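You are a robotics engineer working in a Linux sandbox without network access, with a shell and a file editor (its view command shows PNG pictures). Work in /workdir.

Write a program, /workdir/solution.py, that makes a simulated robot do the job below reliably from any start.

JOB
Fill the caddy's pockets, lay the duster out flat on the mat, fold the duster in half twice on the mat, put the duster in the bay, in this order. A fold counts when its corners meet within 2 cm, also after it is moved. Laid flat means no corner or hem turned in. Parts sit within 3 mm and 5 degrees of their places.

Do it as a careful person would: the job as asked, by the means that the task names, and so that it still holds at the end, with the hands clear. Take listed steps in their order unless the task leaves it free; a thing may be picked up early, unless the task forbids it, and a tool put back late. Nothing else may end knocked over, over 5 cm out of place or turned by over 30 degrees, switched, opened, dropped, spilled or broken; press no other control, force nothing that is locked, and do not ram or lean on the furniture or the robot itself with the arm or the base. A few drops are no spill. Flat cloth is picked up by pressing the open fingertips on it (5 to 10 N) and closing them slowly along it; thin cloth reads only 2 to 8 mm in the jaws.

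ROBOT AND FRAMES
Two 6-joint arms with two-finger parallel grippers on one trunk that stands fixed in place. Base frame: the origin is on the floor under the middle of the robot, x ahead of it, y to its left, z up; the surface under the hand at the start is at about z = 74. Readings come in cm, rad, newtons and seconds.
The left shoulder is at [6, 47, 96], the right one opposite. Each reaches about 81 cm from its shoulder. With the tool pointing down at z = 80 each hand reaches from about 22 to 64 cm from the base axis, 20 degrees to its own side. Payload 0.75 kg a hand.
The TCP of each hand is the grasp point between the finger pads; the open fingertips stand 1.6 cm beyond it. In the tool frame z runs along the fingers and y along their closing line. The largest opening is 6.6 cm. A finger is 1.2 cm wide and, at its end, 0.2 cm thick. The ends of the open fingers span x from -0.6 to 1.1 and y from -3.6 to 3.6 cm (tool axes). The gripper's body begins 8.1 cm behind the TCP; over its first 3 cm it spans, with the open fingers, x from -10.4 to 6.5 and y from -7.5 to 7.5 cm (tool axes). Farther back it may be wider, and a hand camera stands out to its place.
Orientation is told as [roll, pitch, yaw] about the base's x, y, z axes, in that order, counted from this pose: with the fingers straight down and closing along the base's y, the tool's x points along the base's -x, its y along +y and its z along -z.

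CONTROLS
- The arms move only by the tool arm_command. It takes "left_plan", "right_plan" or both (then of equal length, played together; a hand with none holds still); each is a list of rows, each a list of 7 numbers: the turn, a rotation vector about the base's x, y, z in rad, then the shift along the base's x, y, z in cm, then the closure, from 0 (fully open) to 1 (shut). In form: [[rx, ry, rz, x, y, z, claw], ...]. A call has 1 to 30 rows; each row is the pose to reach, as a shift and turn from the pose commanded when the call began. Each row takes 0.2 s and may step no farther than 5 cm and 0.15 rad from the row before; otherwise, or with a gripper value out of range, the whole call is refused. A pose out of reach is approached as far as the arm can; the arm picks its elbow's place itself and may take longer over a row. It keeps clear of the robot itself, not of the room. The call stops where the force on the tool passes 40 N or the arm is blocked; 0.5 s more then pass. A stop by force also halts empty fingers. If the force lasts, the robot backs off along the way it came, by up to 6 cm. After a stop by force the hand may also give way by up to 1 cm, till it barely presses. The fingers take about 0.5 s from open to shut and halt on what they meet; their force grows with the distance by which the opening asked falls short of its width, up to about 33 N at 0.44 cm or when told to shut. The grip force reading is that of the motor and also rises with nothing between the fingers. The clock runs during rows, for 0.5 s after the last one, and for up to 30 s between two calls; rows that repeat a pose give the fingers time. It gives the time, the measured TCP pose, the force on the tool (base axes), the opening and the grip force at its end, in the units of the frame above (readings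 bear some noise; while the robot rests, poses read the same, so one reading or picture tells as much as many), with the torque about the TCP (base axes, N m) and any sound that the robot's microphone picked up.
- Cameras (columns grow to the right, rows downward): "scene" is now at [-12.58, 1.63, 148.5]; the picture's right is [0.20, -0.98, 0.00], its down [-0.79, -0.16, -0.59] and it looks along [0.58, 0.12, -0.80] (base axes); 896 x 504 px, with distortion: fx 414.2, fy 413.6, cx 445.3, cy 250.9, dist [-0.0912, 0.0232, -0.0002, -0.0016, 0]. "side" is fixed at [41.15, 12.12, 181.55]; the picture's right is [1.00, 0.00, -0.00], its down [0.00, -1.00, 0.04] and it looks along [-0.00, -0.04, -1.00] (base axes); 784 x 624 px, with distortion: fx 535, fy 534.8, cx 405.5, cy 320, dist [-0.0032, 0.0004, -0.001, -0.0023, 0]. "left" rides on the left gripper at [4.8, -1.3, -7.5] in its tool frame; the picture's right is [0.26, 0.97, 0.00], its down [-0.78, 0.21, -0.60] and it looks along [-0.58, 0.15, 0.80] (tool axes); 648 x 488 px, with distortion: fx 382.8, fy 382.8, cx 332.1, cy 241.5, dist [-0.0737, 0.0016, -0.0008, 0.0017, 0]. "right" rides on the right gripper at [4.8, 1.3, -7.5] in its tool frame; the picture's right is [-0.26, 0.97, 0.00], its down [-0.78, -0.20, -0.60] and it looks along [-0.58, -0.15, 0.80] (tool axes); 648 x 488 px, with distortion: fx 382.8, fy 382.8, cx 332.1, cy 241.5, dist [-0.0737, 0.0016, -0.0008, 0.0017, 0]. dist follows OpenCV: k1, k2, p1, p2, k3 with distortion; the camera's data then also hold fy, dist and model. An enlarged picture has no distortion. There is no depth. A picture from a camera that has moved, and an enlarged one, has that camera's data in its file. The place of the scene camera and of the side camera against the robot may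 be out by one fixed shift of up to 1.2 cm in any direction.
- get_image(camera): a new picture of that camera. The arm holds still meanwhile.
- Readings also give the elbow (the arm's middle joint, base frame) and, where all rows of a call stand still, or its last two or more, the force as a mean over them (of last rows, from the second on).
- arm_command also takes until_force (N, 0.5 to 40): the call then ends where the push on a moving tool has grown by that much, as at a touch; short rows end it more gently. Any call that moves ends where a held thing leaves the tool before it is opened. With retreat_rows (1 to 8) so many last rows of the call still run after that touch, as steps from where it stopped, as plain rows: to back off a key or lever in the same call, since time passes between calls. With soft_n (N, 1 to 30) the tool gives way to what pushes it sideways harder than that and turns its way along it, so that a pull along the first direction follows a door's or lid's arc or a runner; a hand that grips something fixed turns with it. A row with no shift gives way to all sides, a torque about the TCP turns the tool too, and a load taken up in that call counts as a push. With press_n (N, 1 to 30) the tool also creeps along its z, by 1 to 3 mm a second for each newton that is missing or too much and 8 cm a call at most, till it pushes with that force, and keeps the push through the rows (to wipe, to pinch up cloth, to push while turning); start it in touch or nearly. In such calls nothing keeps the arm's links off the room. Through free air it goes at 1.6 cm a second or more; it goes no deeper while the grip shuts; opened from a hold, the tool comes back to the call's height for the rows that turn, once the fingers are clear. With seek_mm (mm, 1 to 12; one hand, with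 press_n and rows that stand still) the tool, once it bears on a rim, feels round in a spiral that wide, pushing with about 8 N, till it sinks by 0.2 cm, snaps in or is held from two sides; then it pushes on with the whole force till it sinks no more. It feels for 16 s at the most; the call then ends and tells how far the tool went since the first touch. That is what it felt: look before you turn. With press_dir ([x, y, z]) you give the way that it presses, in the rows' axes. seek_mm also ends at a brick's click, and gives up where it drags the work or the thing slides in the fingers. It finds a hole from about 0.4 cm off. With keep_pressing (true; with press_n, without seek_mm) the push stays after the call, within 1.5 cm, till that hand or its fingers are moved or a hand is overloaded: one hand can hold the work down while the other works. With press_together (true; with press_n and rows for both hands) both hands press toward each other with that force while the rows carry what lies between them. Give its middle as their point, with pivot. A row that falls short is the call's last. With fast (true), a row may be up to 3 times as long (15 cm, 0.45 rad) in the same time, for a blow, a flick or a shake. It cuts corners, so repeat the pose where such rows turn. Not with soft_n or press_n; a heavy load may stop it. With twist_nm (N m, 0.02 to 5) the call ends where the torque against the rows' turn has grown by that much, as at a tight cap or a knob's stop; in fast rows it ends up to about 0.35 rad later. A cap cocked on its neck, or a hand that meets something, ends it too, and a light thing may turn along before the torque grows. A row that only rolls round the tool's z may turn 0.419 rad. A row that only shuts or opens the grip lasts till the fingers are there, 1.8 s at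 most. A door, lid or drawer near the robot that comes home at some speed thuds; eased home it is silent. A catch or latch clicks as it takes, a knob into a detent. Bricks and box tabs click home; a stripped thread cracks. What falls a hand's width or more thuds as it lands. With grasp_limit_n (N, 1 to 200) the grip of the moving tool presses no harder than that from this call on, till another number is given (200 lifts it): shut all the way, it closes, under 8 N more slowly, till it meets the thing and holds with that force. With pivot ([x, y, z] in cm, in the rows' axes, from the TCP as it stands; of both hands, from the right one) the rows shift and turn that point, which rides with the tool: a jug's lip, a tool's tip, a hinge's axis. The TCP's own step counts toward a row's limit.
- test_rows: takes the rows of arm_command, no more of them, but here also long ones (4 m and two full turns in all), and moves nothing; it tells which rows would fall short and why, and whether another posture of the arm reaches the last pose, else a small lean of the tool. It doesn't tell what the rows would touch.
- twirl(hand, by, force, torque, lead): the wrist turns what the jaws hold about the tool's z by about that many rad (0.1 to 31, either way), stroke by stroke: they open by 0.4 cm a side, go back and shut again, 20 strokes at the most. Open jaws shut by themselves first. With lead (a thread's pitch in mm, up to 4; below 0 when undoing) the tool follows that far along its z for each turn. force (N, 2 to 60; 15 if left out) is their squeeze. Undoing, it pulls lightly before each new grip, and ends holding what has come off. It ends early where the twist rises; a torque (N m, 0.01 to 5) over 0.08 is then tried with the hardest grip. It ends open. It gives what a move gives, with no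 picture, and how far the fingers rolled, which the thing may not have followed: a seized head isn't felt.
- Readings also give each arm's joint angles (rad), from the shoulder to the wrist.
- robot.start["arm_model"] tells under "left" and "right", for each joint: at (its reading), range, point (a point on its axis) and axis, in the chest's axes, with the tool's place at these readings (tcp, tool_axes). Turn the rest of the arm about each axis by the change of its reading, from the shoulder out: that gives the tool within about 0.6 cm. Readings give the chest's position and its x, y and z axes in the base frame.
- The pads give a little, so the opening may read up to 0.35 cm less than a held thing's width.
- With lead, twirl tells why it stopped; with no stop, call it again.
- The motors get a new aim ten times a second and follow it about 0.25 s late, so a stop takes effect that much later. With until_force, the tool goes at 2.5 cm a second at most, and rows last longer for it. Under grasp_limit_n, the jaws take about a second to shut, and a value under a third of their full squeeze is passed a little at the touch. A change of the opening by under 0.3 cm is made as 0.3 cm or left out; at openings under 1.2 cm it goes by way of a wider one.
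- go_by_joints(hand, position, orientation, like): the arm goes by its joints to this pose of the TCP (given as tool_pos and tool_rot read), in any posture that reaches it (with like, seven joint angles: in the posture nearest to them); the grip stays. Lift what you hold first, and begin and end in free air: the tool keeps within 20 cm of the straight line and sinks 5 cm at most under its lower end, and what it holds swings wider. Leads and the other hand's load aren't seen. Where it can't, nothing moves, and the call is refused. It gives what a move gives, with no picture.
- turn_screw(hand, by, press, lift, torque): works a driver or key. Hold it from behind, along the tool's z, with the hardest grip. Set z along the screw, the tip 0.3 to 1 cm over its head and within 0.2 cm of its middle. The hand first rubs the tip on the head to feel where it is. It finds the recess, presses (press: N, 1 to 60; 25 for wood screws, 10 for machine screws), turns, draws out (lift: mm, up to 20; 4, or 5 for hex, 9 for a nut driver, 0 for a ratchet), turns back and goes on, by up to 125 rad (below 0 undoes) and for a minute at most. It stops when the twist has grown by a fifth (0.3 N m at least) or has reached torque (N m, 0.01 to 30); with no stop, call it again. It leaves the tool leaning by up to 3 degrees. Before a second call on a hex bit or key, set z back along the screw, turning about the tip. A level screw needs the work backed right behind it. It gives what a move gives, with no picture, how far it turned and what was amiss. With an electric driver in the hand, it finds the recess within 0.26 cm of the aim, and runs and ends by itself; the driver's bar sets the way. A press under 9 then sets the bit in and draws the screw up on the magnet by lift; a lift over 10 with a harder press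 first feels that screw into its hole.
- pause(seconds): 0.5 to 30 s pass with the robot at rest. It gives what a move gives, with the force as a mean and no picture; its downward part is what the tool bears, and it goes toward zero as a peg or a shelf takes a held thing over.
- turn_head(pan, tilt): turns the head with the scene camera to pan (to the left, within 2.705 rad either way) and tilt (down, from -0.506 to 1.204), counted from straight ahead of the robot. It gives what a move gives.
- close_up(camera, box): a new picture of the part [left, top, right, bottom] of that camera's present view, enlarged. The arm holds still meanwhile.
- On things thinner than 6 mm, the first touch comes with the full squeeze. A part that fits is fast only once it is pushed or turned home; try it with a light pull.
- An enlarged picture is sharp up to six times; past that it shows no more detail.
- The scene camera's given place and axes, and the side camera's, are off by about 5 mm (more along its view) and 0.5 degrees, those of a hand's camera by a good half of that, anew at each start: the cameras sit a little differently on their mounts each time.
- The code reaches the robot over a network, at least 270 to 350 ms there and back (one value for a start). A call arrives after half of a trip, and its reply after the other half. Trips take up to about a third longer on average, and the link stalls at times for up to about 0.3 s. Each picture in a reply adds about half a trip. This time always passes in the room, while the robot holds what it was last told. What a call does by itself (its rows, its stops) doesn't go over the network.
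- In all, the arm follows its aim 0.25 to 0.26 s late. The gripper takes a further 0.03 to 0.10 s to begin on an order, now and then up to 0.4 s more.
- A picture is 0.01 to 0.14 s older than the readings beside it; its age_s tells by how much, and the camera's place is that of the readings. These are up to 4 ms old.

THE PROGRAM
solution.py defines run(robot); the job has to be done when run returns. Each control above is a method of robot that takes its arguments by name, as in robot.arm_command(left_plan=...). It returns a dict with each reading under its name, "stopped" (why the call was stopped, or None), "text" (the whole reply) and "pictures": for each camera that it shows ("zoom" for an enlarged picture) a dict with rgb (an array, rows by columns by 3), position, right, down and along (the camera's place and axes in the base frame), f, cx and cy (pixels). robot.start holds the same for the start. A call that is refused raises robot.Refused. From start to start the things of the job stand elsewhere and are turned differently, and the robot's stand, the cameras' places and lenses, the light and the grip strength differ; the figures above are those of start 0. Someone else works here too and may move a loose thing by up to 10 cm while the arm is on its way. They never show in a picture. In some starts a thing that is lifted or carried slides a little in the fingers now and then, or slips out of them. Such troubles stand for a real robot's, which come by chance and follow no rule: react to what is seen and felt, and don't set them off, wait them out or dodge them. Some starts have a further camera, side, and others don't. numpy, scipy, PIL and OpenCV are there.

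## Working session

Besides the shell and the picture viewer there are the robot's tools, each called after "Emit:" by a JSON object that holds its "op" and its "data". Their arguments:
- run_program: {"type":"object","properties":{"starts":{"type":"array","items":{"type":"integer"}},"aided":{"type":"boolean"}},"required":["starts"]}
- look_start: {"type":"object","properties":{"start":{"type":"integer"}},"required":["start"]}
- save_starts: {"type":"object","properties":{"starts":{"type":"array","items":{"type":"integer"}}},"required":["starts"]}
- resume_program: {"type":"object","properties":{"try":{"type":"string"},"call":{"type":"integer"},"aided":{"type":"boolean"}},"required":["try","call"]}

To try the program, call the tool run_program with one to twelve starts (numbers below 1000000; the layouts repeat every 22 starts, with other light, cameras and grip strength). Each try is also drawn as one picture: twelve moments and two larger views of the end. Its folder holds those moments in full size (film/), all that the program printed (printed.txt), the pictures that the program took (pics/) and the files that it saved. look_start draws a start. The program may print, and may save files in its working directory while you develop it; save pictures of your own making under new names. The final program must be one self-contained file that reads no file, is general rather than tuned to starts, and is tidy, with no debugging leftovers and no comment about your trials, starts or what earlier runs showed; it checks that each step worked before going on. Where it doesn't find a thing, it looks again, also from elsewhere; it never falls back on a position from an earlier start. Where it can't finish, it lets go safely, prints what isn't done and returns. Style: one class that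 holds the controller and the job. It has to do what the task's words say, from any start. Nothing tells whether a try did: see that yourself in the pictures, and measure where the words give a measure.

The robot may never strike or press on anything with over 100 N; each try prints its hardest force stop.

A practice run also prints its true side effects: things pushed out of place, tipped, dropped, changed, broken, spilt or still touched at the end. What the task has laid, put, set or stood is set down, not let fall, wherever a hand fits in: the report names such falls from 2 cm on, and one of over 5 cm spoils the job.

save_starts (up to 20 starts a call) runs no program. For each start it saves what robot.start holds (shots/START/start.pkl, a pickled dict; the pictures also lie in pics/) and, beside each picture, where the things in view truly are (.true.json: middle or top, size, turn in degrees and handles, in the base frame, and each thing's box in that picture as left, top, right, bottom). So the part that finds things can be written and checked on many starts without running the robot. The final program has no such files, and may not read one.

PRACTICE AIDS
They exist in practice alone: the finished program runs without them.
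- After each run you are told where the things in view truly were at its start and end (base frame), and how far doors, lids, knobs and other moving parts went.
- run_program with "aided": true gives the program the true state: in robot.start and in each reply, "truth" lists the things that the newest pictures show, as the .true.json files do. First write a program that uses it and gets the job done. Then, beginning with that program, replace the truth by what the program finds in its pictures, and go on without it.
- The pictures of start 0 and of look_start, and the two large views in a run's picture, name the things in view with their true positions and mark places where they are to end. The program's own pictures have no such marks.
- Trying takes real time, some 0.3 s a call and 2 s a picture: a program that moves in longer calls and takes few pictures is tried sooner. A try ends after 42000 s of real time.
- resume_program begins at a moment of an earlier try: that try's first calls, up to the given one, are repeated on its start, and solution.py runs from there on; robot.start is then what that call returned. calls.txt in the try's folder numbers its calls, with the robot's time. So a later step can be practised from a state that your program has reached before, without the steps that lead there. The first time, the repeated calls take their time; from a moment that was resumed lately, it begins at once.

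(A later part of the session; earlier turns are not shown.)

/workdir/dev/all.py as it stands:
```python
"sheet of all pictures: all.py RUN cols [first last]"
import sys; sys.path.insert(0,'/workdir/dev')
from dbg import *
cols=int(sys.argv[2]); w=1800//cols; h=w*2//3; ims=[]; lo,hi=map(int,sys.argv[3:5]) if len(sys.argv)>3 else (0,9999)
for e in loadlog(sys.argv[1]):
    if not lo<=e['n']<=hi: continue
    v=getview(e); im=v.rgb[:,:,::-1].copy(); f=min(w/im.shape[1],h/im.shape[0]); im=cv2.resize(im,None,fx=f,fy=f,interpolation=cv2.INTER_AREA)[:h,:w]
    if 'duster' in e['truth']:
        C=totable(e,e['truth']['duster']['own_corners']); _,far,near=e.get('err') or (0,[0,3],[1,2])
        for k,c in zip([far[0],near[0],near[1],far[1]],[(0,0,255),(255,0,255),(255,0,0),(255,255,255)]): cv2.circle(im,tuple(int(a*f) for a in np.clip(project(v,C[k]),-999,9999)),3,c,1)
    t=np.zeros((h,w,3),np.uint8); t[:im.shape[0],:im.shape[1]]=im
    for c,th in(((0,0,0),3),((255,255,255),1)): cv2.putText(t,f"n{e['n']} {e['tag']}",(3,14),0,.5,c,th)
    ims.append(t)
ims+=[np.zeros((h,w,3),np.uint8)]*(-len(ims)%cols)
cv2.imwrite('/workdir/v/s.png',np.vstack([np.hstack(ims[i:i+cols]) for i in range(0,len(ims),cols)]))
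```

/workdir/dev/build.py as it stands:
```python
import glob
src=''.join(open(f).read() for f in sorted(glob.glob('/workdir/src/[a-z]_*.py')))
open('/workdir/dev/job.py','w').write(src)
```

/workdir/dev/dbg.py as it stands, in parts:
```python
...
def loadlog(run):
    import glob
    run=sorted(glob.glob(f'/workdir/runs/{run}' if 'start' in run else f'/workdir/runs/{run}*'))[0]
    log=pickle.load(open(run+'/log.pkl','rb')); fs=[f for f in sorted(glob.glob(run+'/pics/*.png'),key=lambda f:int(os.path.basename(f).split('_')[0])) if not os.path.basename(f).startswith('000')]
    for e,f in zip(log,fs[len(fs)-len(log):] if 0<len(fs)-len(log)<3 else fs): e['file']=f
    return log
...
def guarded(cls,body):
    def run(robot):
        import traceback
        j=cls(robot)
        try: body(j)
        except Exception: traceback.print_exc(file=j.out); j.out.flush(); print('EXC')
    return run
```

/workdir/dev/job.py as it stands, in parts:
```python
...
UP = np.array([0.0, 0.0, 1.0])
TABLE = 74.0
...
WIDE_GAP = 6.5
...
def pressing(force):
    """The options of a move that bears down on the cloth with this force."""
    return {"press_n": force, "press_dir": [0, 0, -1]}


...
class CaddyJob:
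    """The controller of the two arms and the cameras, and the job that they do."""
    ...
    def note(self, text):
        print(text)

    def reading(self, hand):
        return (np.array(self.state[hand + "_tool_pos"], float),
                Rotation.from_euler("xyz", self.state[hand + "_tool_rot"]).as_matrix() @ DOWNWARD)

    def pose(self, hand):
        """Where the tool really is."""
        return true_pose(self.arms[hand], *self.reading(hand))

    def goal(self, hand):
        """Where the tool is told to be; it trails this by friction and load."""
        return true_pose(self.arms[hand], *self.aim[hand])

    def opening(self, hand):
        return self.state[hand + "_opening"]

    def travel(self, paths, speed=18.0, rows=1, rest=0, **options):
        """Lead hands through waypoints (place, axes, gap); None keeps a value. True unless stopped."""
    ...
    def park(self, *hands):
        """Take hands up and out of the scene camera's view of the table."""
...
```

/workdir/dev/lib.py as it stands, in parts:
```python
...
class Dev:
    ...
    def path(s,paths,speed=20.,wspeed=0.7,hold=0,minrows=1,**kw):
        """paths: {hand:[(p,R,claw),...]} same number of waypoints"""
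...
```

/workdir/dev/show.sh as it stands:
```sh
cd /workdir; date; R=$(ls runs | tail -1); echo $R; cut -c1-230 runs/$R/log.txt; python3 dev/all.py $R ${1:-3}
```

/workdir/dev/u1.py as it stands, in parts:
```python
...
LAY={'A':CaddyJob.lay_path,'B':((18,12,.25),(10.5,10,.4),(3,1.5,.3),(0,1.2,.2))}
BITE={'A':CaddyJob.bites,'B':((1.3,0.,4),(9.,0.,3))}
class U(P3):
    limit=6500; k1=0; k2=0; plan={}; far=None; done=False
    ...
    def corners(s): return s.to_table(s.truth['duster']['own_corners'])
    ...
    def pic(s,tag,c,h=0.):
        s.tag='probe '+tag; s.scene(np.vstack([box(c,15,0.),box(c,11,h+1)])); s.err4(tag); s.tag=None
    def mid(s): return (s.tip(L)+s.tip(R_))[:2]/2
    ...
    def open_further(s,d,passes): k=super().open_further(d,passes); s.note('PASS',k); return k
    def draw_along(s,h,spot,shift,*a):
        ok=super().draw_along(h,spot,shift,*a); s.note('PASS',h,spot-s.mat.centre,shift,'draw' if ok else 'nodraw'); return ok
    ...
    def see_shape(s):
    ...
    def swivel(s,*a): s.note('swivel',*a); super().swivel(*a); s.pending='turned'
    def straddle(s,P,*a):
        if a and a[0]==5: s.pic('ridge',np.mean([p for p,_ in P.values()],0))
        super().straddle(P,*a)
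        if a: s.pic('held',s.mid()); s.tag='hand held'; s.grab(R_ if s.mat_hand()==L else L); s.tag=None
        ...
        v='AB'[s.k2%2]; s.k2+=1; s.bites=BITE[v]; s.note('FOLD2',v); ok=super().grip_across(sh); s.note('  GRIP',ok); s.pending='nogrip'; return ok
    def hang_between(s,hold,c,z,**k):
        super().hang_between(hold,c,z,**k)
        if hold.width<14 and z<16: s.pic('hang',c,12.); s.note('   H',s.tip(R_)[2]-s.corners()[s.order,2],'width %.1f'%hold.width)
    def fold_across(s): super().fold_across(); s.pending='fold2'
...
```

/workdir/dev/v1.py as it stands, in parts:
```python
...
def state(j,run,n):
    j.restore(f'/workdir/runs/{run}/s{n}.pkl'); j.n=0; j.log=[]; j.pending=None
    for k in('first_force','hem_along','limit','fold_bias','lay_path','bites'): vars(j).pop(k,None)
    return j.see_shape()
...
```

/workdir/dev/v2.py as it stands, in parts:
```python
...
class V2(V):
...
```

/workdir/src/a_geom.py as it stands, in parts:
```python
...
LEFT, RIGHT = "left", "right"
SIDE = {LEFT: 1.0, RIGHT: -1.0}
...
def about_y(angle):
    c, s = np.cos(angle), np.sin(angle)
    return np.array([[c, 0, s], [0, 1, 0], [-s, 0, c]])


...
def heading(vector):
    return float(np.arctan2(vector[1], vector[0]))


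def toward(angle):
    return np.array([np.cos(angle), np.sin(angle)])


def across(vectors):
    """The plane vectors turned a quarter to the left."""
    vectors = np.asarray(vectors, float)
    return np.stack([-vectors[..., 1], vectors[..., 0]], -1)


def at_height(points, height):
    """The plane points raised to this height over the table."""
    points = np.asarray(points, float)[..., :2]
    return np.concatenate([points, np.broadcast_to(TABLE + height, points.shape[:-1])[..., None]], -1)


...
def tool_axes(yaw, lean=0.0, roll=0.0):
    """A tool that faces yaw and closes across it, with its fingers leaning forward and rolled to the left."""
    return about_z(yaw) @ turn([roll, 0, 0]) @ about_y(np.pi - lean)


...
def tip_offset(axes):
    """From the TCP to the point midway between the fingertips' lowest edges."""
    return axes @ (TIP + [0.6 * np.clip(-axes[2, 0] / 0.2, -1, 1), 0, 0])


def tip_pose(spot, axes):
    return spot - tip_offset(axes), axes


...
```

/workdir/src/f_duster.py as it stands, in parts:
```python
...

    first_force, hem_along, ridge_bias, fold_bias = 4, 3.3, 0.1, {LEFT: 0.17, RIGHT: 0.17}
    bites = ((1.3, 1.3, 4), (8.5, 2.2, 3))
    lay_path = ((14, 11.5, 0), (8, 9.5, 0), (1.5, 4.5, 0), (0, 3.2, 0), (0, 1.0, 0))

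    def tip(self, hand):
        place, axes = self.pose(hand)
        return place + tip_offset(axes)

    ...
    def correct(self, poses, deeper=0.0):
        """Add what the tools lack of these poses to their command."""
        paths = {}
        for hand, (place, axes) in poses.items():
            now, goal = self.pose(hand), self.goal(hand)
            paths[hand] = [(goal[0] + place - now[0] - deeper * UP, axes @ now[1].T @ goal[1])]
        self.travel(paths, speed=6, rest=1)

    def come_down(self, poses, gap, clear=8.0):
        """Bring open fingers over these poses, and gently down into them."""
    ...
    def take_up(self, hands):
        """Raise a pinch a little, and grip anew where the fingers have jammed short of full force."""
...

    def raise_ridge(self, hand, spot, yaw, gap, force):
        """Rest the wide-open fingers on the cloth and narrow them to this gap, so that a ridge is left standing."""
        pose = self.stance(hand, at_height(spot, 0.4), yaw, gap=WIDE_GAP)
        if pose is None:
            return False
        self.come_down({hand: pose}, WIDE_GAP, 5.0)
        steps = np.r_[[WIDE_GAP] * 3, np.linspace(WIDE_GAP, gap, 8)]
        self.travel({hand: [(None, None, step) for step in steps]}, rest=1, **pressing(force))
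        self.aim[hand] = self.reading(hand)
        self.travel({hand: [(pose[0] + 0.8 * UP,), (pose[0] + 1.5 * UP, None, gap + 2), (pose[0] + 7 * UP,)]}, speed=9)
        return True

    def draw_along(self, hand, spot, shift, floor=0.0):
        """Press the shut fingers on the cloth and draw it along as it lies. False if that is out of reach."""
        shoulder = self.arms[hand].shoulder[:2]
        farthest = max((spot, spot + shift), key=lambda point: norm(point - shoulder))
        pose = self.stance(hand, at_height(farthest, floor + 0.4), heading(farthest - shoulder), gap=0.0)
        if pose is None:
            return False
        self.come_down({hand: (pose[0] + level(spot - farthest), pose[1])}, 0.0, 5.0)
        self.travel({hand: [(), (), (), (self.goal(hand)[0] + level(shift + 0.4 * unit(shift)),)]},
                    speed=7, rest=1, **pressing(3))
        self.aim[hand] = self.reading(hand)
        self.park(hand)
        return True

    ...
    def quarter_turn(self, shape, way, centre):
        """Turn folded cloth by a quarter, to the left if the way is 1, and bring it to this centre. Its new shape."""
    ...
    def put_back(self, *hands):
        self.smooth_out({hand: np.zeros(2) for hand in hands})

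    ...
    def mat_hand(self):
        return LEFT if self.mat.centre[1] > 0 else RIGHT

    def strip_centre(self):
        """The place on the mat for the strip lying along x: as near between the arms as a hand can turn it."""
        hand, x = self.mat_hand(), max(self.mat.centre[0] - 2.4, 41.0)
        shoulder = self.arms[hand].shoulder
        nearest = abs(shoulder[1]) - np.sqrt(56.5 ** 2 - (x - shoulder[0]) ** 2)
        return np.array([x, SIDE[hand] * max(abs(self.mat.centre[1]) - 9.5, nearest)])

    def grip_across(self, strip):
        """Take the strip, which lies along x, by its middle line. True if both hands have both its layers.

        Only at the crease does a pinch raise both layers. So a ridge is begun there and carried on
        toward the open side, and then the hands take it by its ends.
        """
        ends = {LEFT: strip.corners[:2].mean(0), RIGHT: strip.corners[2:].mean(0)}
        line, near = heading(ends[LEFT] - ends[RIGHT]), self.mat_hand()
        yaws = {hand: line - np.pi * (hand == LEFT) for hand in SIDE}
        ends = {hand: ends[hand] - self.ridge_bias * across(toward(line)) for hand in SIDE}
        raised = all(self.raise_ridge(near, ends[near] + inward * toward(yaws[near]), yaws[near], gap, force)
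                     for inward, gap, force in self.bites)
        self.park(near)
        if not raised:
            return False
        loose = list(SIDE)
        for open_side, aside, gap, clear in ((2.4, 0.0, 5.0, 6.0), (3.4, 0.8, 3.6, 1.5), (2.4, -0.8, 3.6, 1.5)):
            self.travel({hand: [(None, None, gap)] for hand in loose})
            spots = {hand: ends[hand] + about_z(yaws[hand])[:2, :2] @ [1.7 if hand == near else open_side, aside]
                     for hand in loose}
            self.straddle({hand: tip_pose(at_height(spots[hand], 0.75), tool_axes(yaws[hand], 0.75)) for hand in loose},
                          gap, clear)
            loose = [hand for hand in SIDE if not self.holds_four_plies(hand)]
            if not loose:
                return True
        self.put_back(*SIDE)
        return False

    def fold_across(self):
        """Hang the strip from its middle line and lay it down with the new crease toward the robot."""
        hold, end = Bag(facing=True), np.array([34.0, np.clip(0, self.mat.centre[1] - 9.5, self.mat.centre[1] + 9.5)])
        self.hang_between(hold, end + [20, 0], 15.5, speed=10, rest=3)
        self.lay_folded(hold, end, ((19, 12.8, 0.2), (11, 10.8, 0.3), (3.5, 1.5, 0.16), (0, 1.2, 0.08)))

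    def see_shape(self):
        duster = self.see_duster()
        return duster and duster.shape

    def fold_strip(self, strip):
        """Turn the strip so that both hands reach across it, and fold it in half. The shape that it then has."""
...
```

View /workdir/v/s.png

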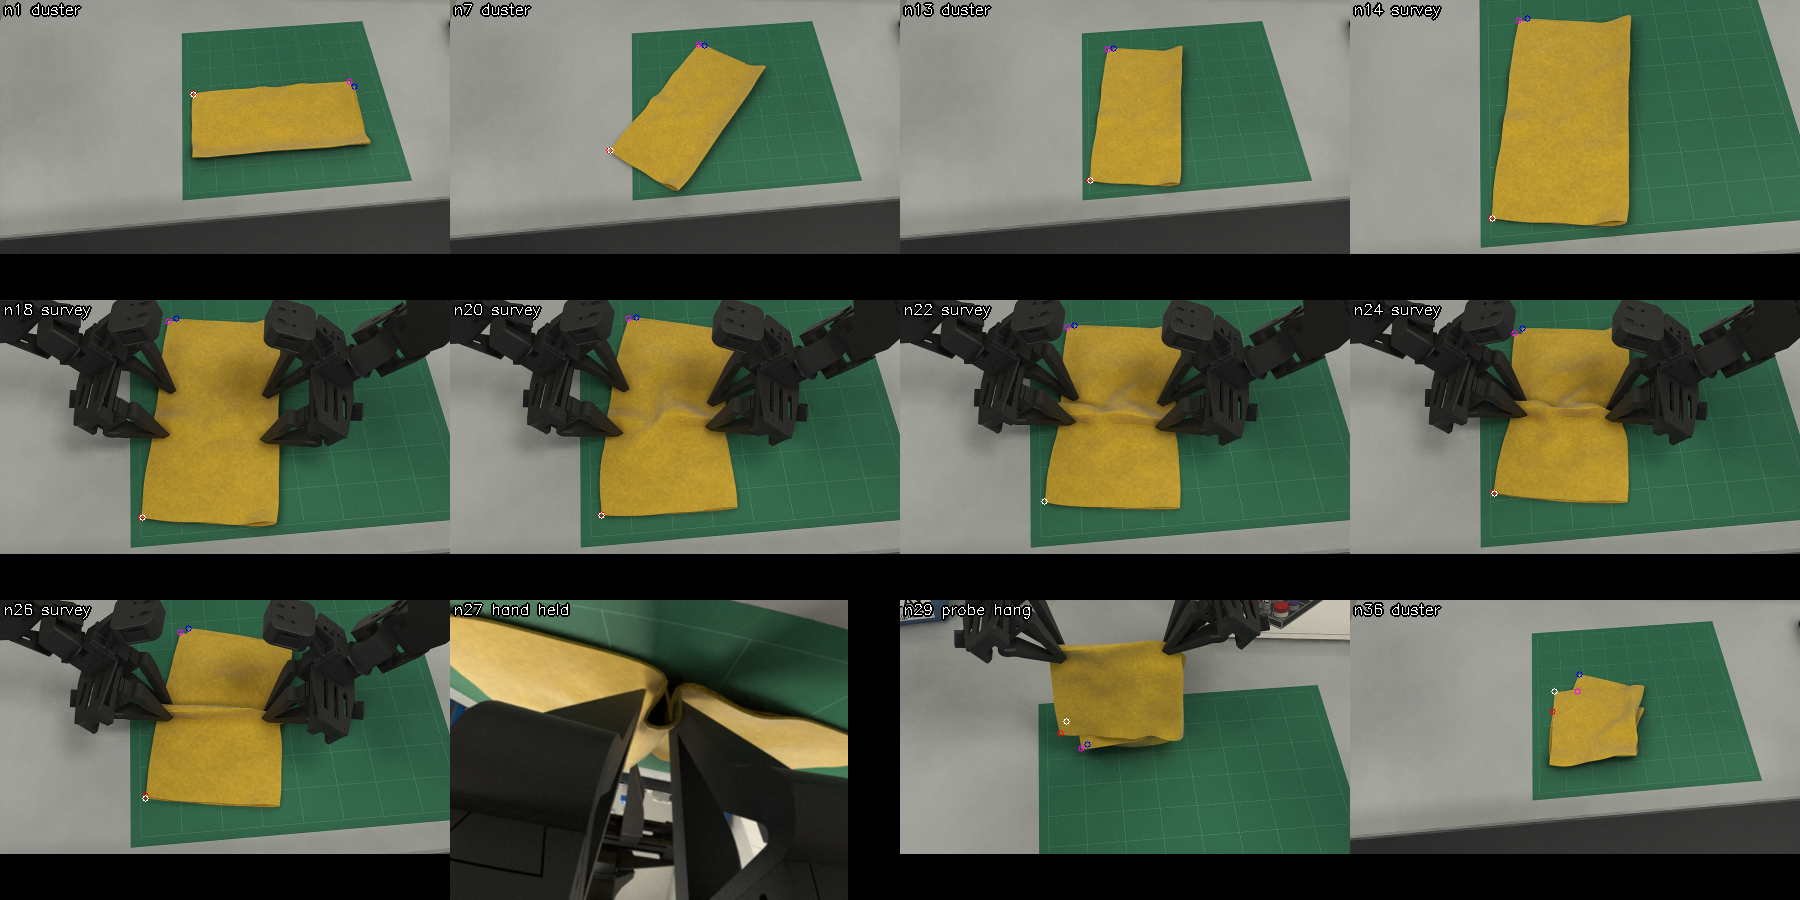

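```bash
cd /workdir; cp src/f_duster.py dev/f_089.py; python3 - <<'EOF'
import re
s=open('src/f_duster.py').read()
a=s.index('    def grip_across(self, strip):'); b=s.index('    def fold_across(self):')
s=s[:a]+'''    def grip_across(self, strip):
        """Take the strip, which lies along x, by its middle line. True if both hands have both its layers.

        Only at the crease does a pinch raise both layers by itself. So the hand there begins the ridge,
        and the hand at the open side follows when the ridge has reached it.
        """
        ends = {LEFT: strip.corners[:2].mean(0), RIGHT: strip.corners[2:].mean(0)}
        line, poses = heading(ends[LEFT] - ends[RIGHT]), {}
        for hand in SIDE:
            yaw = line - np.pi * (hand == LEFT)
            spot = ends[hand] + 1.5 * toward(yaw) - self.ridge_bias * across(toward(line))
            poses[hand] = tip_pose(at_height(spot, 0.35), tool_axes(yaw, 0.75))
        self.come_down(poses, WIDE_GAP, 6.0)
        half, rest = list(np.linspace(WIDE_GAP, 3.4, 6)), [2.9, 2.4, 1.9, 1.5, 1.3, 0.55, 0.0]
        steps = {hand: half[:1] * 3 + (half + half[-1:] * 5 if hand == self.mat_hand() else half[:1] * 5 + half) + rest
                 for hand in SIDE}
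        for _ in range(3):
            if self.travel({hand: [(None, None, step) for step in steps[hand]] for hand in SIDE}, rest=1, **pressing(9)):
                break
            steps = {hand: np.minimum(steps[hand], self.opening(hand))[-8:] for hand in SIDE}
        self.take_up(poses)
        for roll in (0.3, -0.3, 0.3):
            self.unwedge([hand for hand in SIDE if self.opening(hand) > 0.66], roll)
        if all(map(self.holds_four_plies, SIDE)):
            return True
        self.put_back(*SIDE)
        return False

    def unwedge(self, hands, roll):
        """Grip anew with the fingers tilted, where a flat-topped ridge has wedged itself between them."""
        paths = {}
        for hand in hands:
            place, axes = self.goal(hand)
            spot, tilted = place + tip_offset(axes), about_y(roll) @ axes
            paths[hand] = [(None, None, 2.1), tip_pose(spot, tilted), (), (None, None, 1.3), (None, None, 0.0), (place, axes)]
        if paths:
            self.travel(paths, speed=8, rest=1)

'''+s[b:]
a=s.index('    def raise_ridge('); b=s.index('    def draw_along(')
s=s[:a]+s[b:]
s=s.replace("    bites = ((1.3, 1.3, 4), (8.5, 2.2, 3))\n","").replace("4, 3.3, 0.1, {","4, 3.3, 0.6, {")
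s=s.replace("self.mat.centre[1] - 9.5, self.mat.centre[1] + 9.5)])","self.mat.centre[1] - 8.5, self.mat.centre[1] + 8.5)])")
s=s.replace("((19, 12.8, 0.2), (11, 10.8, 0.3), (3.5, 1.5, 0.16), (0, 1.2, 0.08))","((18, 11.0, 0.2), (10.5, 8.9, 0.3), (3.5, 1.5, 0.16), (0, 1.2, 0.08))").replace("end + [20, 0], 15.5, speed=10","end + [19, 0], 14.5, speed=10")
open('src/f_duster.py','w').write(s)
s=open('dev/u1.py').read()
s=s.replace("BITE={'A':CaddyJob.bites,'B':((1.3,0.,4),(9.,0.,3))}\n","")
a=s.index("    def straddle(s,P,*a):"); b=s.index("    def hang_between(")
s=s[:a]+'''    def unwedge(s,hs,roll):
        super().unwedge(hs,roll)
        if hs: s.note('  UNWEDGE',hs,roll,[s.opening(h) for h in SIDE])
    def grip_across(s,sh):
        s.note('FOLD2',s.ridge_bias); ok=super().grip_across(sh); s.note('  GRIP',ok,[s.opening(h) for h in SIDE]); s.pending='nogrip'
        if ok: s.pic('held',s.mid())
        return ok
'''+s[b:]
open('dev/u1.py','w').write(s)
EOF
cat > dev/w7.py <<'EOF'
from v2 import *
def main(j):
    sh=state(j,'080_start13',214); j.ridge_bias=.75; sh=j.quarter_turn(sh,1,j.strip_centre())
    if j.grip_across(sh): j.fold_across()
    j.see_shape()
EOF
cat > solution.py <<'EOF'
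import sys; sys.path.insert(0,'/workdir/dev')
from w7 import *
run=guarded(V2,main)
EOF
python3 dev/build.py; python3 -c "import solution"; grep -n "def rows_between" -A22 src/a_geom.py
```

```text
154:def rows_between(arms, starts, ends, stride, twist, least):
155-    """Even steps from one (place, axes, gap) of each hand to another, none longer than given.
156-
157-    The tools go straight, and turn the way that their joints can follow.
158-    """
159-    angles = {hand: [inverse(arms[hand], *pose[:2]) for pose in (starts[hand], ends[hand])] for hand in starts}
160-
161-    def between(hand, part):
162-        (place, _, gap), (q, end_q) = starts[hand], angles[hand]
163-        return (place + part * (ends[hand][0] - place), forward(arms[hand], q + part * (end_q - q))[1],
164-                gap + part * (ends[hand][2] - gap))
165-
166-    count = least
167-    for hand in starts:
168-        axes = [between(hand, part)[1] for part in np.linspace(0, 1, 7)]
169-        swing = 6 * max(norm(turn_of(after @ before.T)) for before, after in zip(axes, axes[1:]))
170-        count = max(count, norm(ends[hand][0] - starts[hand][0]) / stride, swing / twist)
171-    count = int(np.ceil(count - 1e-6))
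172-    return [{hand: between(hand, part) for hand in starts} for part in np.arange(1, count + 1) / count]
173-
174-
175-def run_up(arm, place, axes):
176-    """Waypoints down to a pose that leave each joint running one fixed way, so that its friction repeats."""
```

Emit:
{"op": "resume_program", "data": {"try": "080_start13", "call": 214, "aided": true}}

```text
start 13: the program ran to its end; ended at 554 s after 35 calls; force stops 0; side effects: none; picture: runs/090_start13/film.png
truly, at the start (base frame, cm): lens cleaner bottle middle [37.5, -38.2, 78.8], turned -21.0 degrees; pocket line tester middle [43.2, -41.3, 77.4], turned -94.0 degrees; pocket torch middle [62.9, -43.1, 77.8], turned -32.0 degrees; fuse case middle [31.1, -31.7, 75.8], turned 34.0 degrees; spare lock relay middle [45.8, -33.5, 75.9], turned 110.0 degrees; spare push switch middle [60.8, -34.4, 75.8], turned -40.0 degrees; small screw pot middle [27.8, -39.3, 76.0], turned -7.0 degrees; duster middle [50.4, 15.9, 75.9], its own corners [[53.9, 23.5, 74.1], [53.9, 15.9, 74.1], [42.9, 4.3, 74.1], [55.6, 15.5, 74.6]], 24% lying open; mat top [44.6, -11.0, 74.0], turned -90.0 degrees; bay top [50.6, -57.5, 74.4], turned -90.0 degrees; service caddy middle [43.8, -57.5, 75.2], turned -90.0 degrees
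truly, at the end (base frame, cm): lens cleaner bottle middle [37.6, -50.8, 79.2], turned -21.0 degrees; pocket line tester middle [37.6, -57.6, 77.8], turned -90.0 degrees; pocket torch middle [37.6, -64.4, 78.2], turned -137.0 degrees; fuse case middle [31.0, -50.1, 76.2], turned -91.0 degrees; spare lock relay middle [31.0, -55.4, 76.3], turned 90.0 degrees; spare push switch middle [30.9, -59.9, 76.2], turned 50.0 degrees; small screw pot middle [30.9, -64.9, 76.4], turned -82.0 degrees; duster middle [39.7, -2.6, 74.6], its own corners [[45.5, 5.2, 74.1], [45.2, 3.7, 74.8], [48.0, 2.9, 74.1], [46.0, 1.3, 74.1]], 27% lying open; mat top [44.6, -11.0, 74.0], turned -90.0 degrees; bay top [50.6, -57.5, 74.4], turned -90.0 degrees; service caddy middle [43.8, -57.5, 75.2], turned -90.0 degrees
```

```bash
cd /workdir; sh dev/show.sh 4
```

```text
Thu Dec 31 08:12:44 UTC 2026
090_start13
[1|p1|t445|r1] LOOK 0.49 at [-4.1   1.82] [14.01 29.86 14.11 30.13] 0 [0.57 0.25 0.16 0.79] 0.64 0.03 true 0.49 top 1.9 [29.0, 1.3, 29.6, 0.2, 29.7, 28.9]
[4|p1|t453|r9]   at r e=[0.04 0.05 0.02] lean=0 F=1.9
[7|p2|t461|r26] LOOK 0.50 at [-1.86  7.87] [29.31 14.56 29.93 14.37] -36 [0.52 0.46 0.69 0.25] 1.25 0.04 true 0.52 top 1.9 [28.3, 1.2, 29.0, 0.2, 29.1, 28.3]
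[10|p2|t469|r36]   at r e=[0.11 0.18 0.16] lean=0 F=1.7
[13|p3|t476|r64] LOOK 0.51 at [-1.89  7.99] [29.67 14.94 29.63 14.78] -4 [0.62 0.41 0.65 0.04] 1.43 0.03 true 0.52 top 1.9 [28.7, 1.3, 29.3, 0.2, 29.4, 28.6]
[13|p3|t476|r64] FOLD2 0.75
[16|p3|t485|r84]   at l e=[ 0.17 -0.04  0.25] lean=43 F=2.3 r e=[0.08 0.01 0.04] lean=43 F=2.2
[19|p3|t507|r198]   up l [42.81  2.03 74.53] o=1.15 g=24.6 r [42.04 -9.04 75.02] o=0.36 g=27.9
[20|p3|t516|r230]   UNWEDGE ['left'] 0.3 [1.27, 0.36]
[21|p3|t521|r246]   UNWEDGE ['left'] -0.3 [1.2, 0.36]
[22|p3|t526|r264]   UNWEDGE ['left'] 0.3 [0.34, 0.36]
[22|p3|t526|r264]   GRIP True [0.34, 0.36]
[23|p4|t526|r267] ERR held max 25.0 top 3.6 [-1.5  -0.51] [23.13 -4.74] [21.23 -4.16]
[25|p5|t530|r286] ERR hang max 8.8 top 17.2 [-0.09 -1.4 ] [ 5.52 -3.06] [ 5.7  -0.26]
[25|p5|t530|r286]    H [11.36 13.26 12.26  6.76] width 12.4
[32|p6|t545|r330] LOOK 0.26 at [-4.5   8.53] [15.13 15.13 14.98 15.68] -1 [2.42 0.56 0.27 0.27] 1.89 0.09 true 0.27 top 3.1 [1.7, 3.0, 2.6, 3.9, 3.4, 2.6]
[32|p6|t545|r330] ERR fold2 max 3.9 top 3.1 [ 0.53 -3.9 ] [ 2.52 -2.28] [-0.29 -1.5 ]
[32|p6|t545|r330]   packet (True, True)
[34|p7|t550|r336] ERR hand max 3.9 top 3.1 [ 0.53 -3.9 ] [ 2.52 -2.28] [-0.29 -1.5 ]
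[35|p7|t554|r341]   hand [15.54 15.08 14.83 15.31] [2.47 0.26 0.45 0.33] 1.84 0.12
[35|p7|t554|r341]   REJECTED by truth
```

View /workdir/v/s.png

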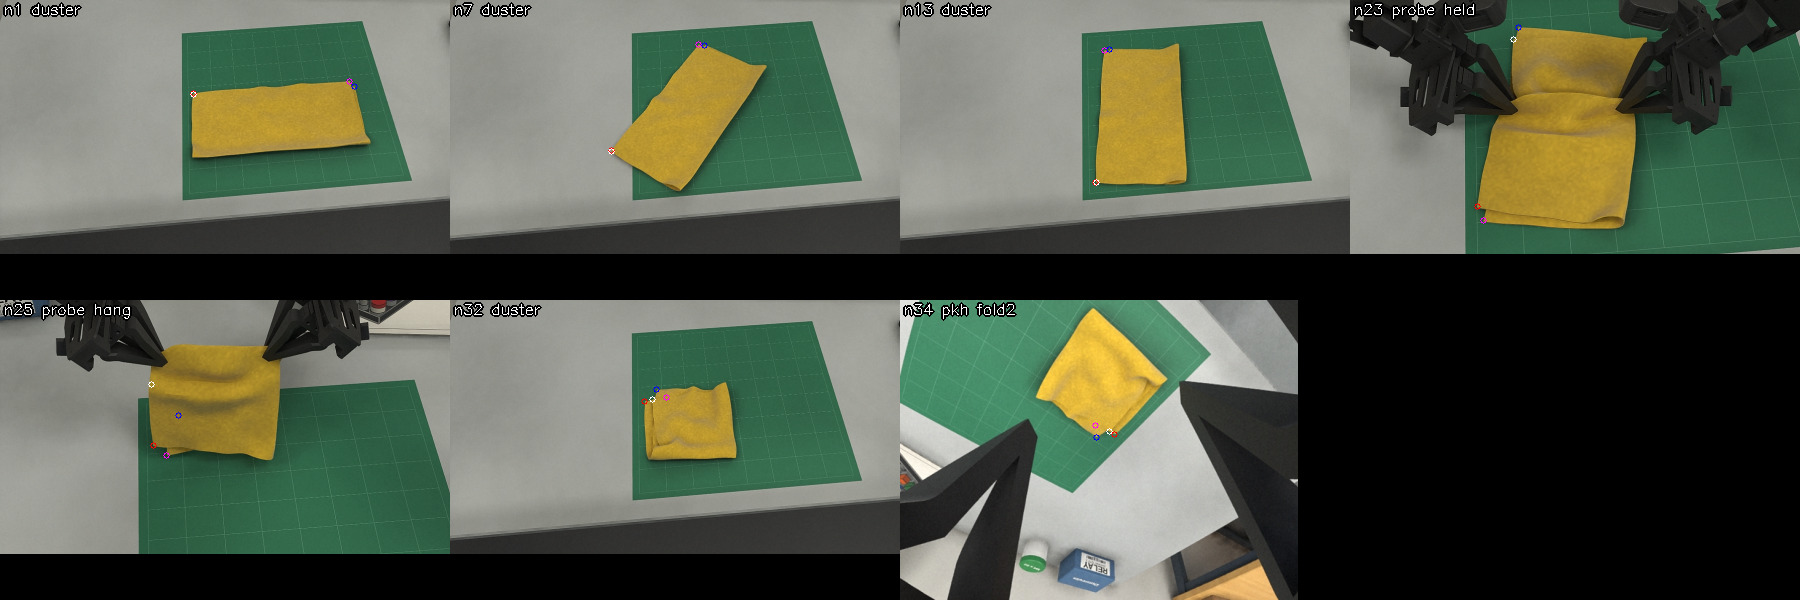

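```bash
cd /workdir; python3 - <<'EOF'
s=open('src/f_duster.py').read()
a=s.index('        half, rest = list(np.linspace(WIDE_GAP, 3.4, 6))'); b=s.index('    def fold_across(self):')
s=s[:a]+'''        closing = [*np.linspace(WIDE_GAP, 1.9, 8), 1.3, 0.55, 0.0]
        for wait in (4, 0, 0):
            steps = {hand: np.pad(closing, (3, wait) if hand == self.mat_hand() else (3 + wait, 0), "edge") for hand in SIDE}
            if self.travel({hand: [(None, None, min(step, self.opening(hand))) for step in steps[hand][0 if wait else -6:]]
                            for hand in SIDE}, rest=1, **pressing(9)):
                break
        self.take_up(poses)
        if all(map(self.holds_four_plies, SIDE)):
            return True
        self.correct({hand: (self.pose(hand)[0] + (TABLE + 0.3 - self.tip(hand)[2]) * UP, poses[hand][1]) for hand in SIDE})
        self.travel({hand: [(None, None, step) for step in np.r_[[0] * 3, np.linspace(1.5, WIDE_GAP, 7)]] for hand in SIDE},
                    rest=1, **pressing(6))
        self.lift_off(*SIDE)
        return False

'''+s[b:]
s=s.replace("4, 3.3, 0.6, {","4, 3.3, 0.4, {")
s=s.replace('''        self.aim[hand] = self.reading(hand)
        self.park(hand)
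''','''        self.lift_off(hand)
''')
s=s.replace('''    def draw_along(self,''','''    def lift_off(self, *hands):
        """Take hands that have been pressing straight up from where they have got to."""
        for hand in hands:
            self.aim[hand] = self.reading(hand)
        self.park(*hands)

    def draw_along(self,''')
open('src/f_duster.py','w').write(s)
s=open('dev/u1.py').read()
a=s.index("    def unwedge("); b=s.index("    def grip_across(")
open('dev/u1.py','w').write(s[:a]+s[b:])
EOF
cat > dev/w7.py <<'EOF'
from v2 import *
def main(j):
    sh=state(j,'080_start13',214); sh=j.quarter_turn(sh,1,j.strip_centre())
    for b in(.4,.1):
        j.ridge_bias=b; ok=j.grip_across(sh)
        if ok: j.fold_across()
        sh=j.see_shape()
        if ok: break
EOF
python3 dev/build.py; python3 -c "import solution"
```

```text
(no output)
```

Emit:
{"op": "resume_program", "data": {"try": "080_start13", "call": 214, "aided": true}}

```text
start 13: the program ran to its end; ended at 533 s after 31 calls; force stops 0; side effects: none; picture: runs/091_start13/film.png
truly, at the start (base frame, cm): lens cleaner bottle middle [37.5, -38.2, 78.8], turned -21.0 degrees; pocket line tester middle [43.2, -41.3, 77.4], turned -94.0 degrees; pocket torch middle [62.9, -43.1, 77.8], turned -32.0 degrees; fuse case middle [31.1, -31.7, 75.8], turned 34.0 degrees; spare lock relay middle [45.8, -33.5, 75.9], turned 110.0 degrees; spare push switch middle [60.8, -34.4, 75.8], turned -40.0 degrees; small screw pot middle [27.8, -39.3, 76.0], turned -7.0 degrees; duster middle [50.4, 15.9, 75.9], its own corners [[53.9, 23.5, 74.1], [53.9, 15.9, 74.1], [42.9, 4.3, 74.1], [55.6, 15.5, 74.6]], 24% lying open; mat top [44.6, -11.0, 74.0], turned -90.0 degrees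; bay top [50.6, -57.5, 74.4], turned -90.0 degrees; service caddy middle [43.8, -57.5, 75.2], turned -90.0 degrees
truly, at the end (base frame, cm): lens cleaner bottle middle [37.6, -50.8, 79.2], turned -21.0 degrees; pocket line tester middle [37.6, -57.6, 77.8], turned -90.0 degrees; pocket torch middle [37.6, -64.4, 78.2], turned -137.0 degrees; fuse case middle [31.0, -50.1, 76.2], turned -91.0 degrees; spare lock relay middle [31.0, -55.4, 76.3], turned 90.0 degrees; spare push switch middle [30.9, -59.9, 76.2], turned 50.0 degrees; small screw pot middle [30.9, -64.9, 76.4], turned -82.0 degrees; duster middle [43.0, -3.4, 74.3], its own corners [[28.4, 2.2, 74.3], [55.6, 4.3, 74.4], [57.5, 3.5, 74.1], [28.3, 2.7, 74.1]], 49% lying open; mat top [44.6, -11.0, 74.0], turned -90.0 degrees; bay top [50.6, -57.5, 74.4], turned -90.0 degrees; service caddy middle [43.8, -57.5, 75.2], turned -90.0 degrees
```

```bash
cd /workdir; sh dev/show.sh 4
```

```text
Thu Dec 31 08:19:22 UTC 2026
091_start13
[1|p1|t445|r3] LOOK 0.49 at [-4.1   1.82] [14.01 29.86 14.11 30.13] 0 [0.59 0.26 0.15 0.79] 0.64 0.03 true 0.49 top 1.9 [29.0, 1.3, 29.6, 0.2, 29.7, 28.9]
[4|p1|t453|r17]   at r e=[0.18 0.28 0.34] lean=0 F=2.0
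[7|p2|t461|r48] LOOK 0.49 at [-1.53  7.91] [29.08 14.52 29.94 14.35] -40 [0.56 0.41 0.74 0.27] 1.28 0.06 true 0.52 top 1.9 [28.2, 1.2, 28.8, 0.3, 28.9, 28.0]
[10|p2|t469|r61]   at r e=[ 0.13 -0.06 -0.  ] lean=0 F=1.6
[13|p3|t476|r96] LOOK 0.51 at [-2.16  7.68] [29.52 14.94 29.78 14.8 ] -1 [0.5  0.39 0.62 0.11] 1.39 0.03 true 0.51 top 1.9 [28.7, 1.2, 29.3, 0.2, 29.4, 28.6]
[13|p3|t476|r96] FOLD2 0.4
[16|p3|t485|r110]   at l e=[ 0.35 -0.21  0.35] lean=43 F=1.8 r e=[0.01 0.04 0.05] lean=43 F=1.0
[18|p3|t494|r159]   up l [42.23  2.14 74.39] o=1.2 g=25.8 r [42.   -9.65 74.66] o=0.36 g=28.0
[21|p3|t505|r215]   GRIP False [6.53, 6.55]
[22|p4|t505|r217] LOOK 0.51 at [-1.59  7.68] [29.69 14.65 29.41 14.93] 0 [1.02 0.46 0.25 0.55] 1.45 0.02 true 0.52 top 2.0 [27.5, 2.2, 29.3, 0.3, 29.3, 27.5]
[22|p4|t505|r217] ERR nogrip max 29.3 top 2.0 [-0.   0.2] [29.3 -0.6] [27.5   0.68]
[22|p4|t505|r217] FOLD2 0.1
[25|p4|t513|r232]   at l e=[-0.02 -0.09  0.05] lean=43 F=1.3 r e=[-0.06  0.11  0.02] lean=43 F=2.7
[27|p4|t522|r282]   up l [42.26  1.91 74.45] o=1.15 g=26.2 r [42.54 -9.58 74.63] o=0.91 g=23.6
[30|p4|t532|r311]   GRIP False [6.48, 6.55]
[31|p5|t532|r312] LOOK 0.49 at [-1.46  7.29] [29.71 14.08 28.61 14.87] 3 [0.86 0.42 0.3  0.36] 1.32 0.07 true 0.49 top 2.2 [27.3, 2.1, 29.2, 0.5, 29.1, 27.3]
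[31|p5|t532|r312] ERR nogrip max 29.2 top 2.2 [-0.1  0.5] [29.09  1.5 ] [27.19  2.28]
```

View /workdir/v/s.png

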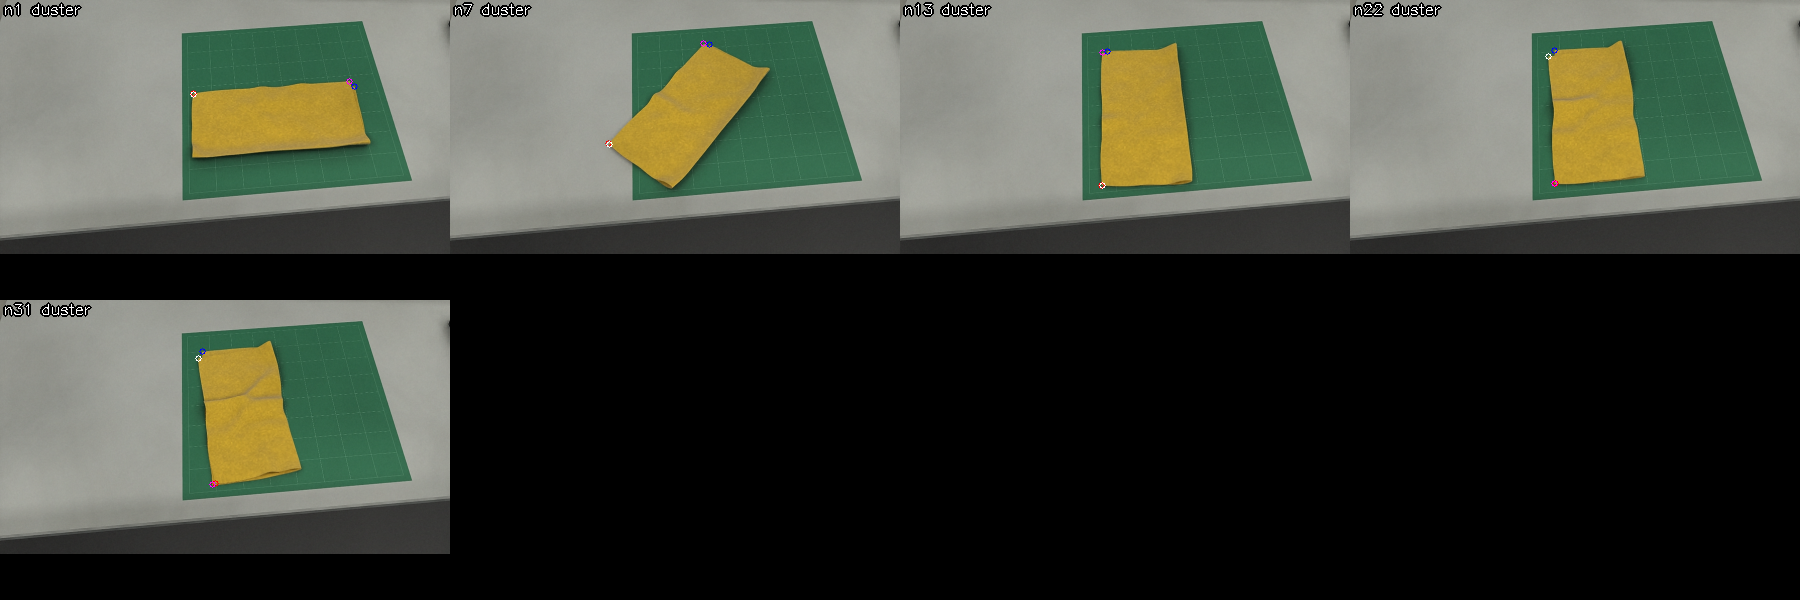

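```bash
cd /workdir; cat > /tmp/hp.py <<'EOF'
import sys; sys.path.insert(0,'/workdir/dev')
from dbg import *
ims=[]
for r in('089_start13','088_start13','086_start13'):
    for e in loadlog(r):
        if e['tag']=='hand held':
            im=cv2.imread(e['file']); im=(255*(im/255.)**.55).astype(np.uint8); ims.append(cv2.resize(im[20:340,240:440],None,fx=3,fy=3,interpolation=cv2.INTER_CUBIC))
cv2.imwrite('v/s.png',np.hstack(ims))
EOF
python3 /tmp/hp.py
```

```text
(no output)
```

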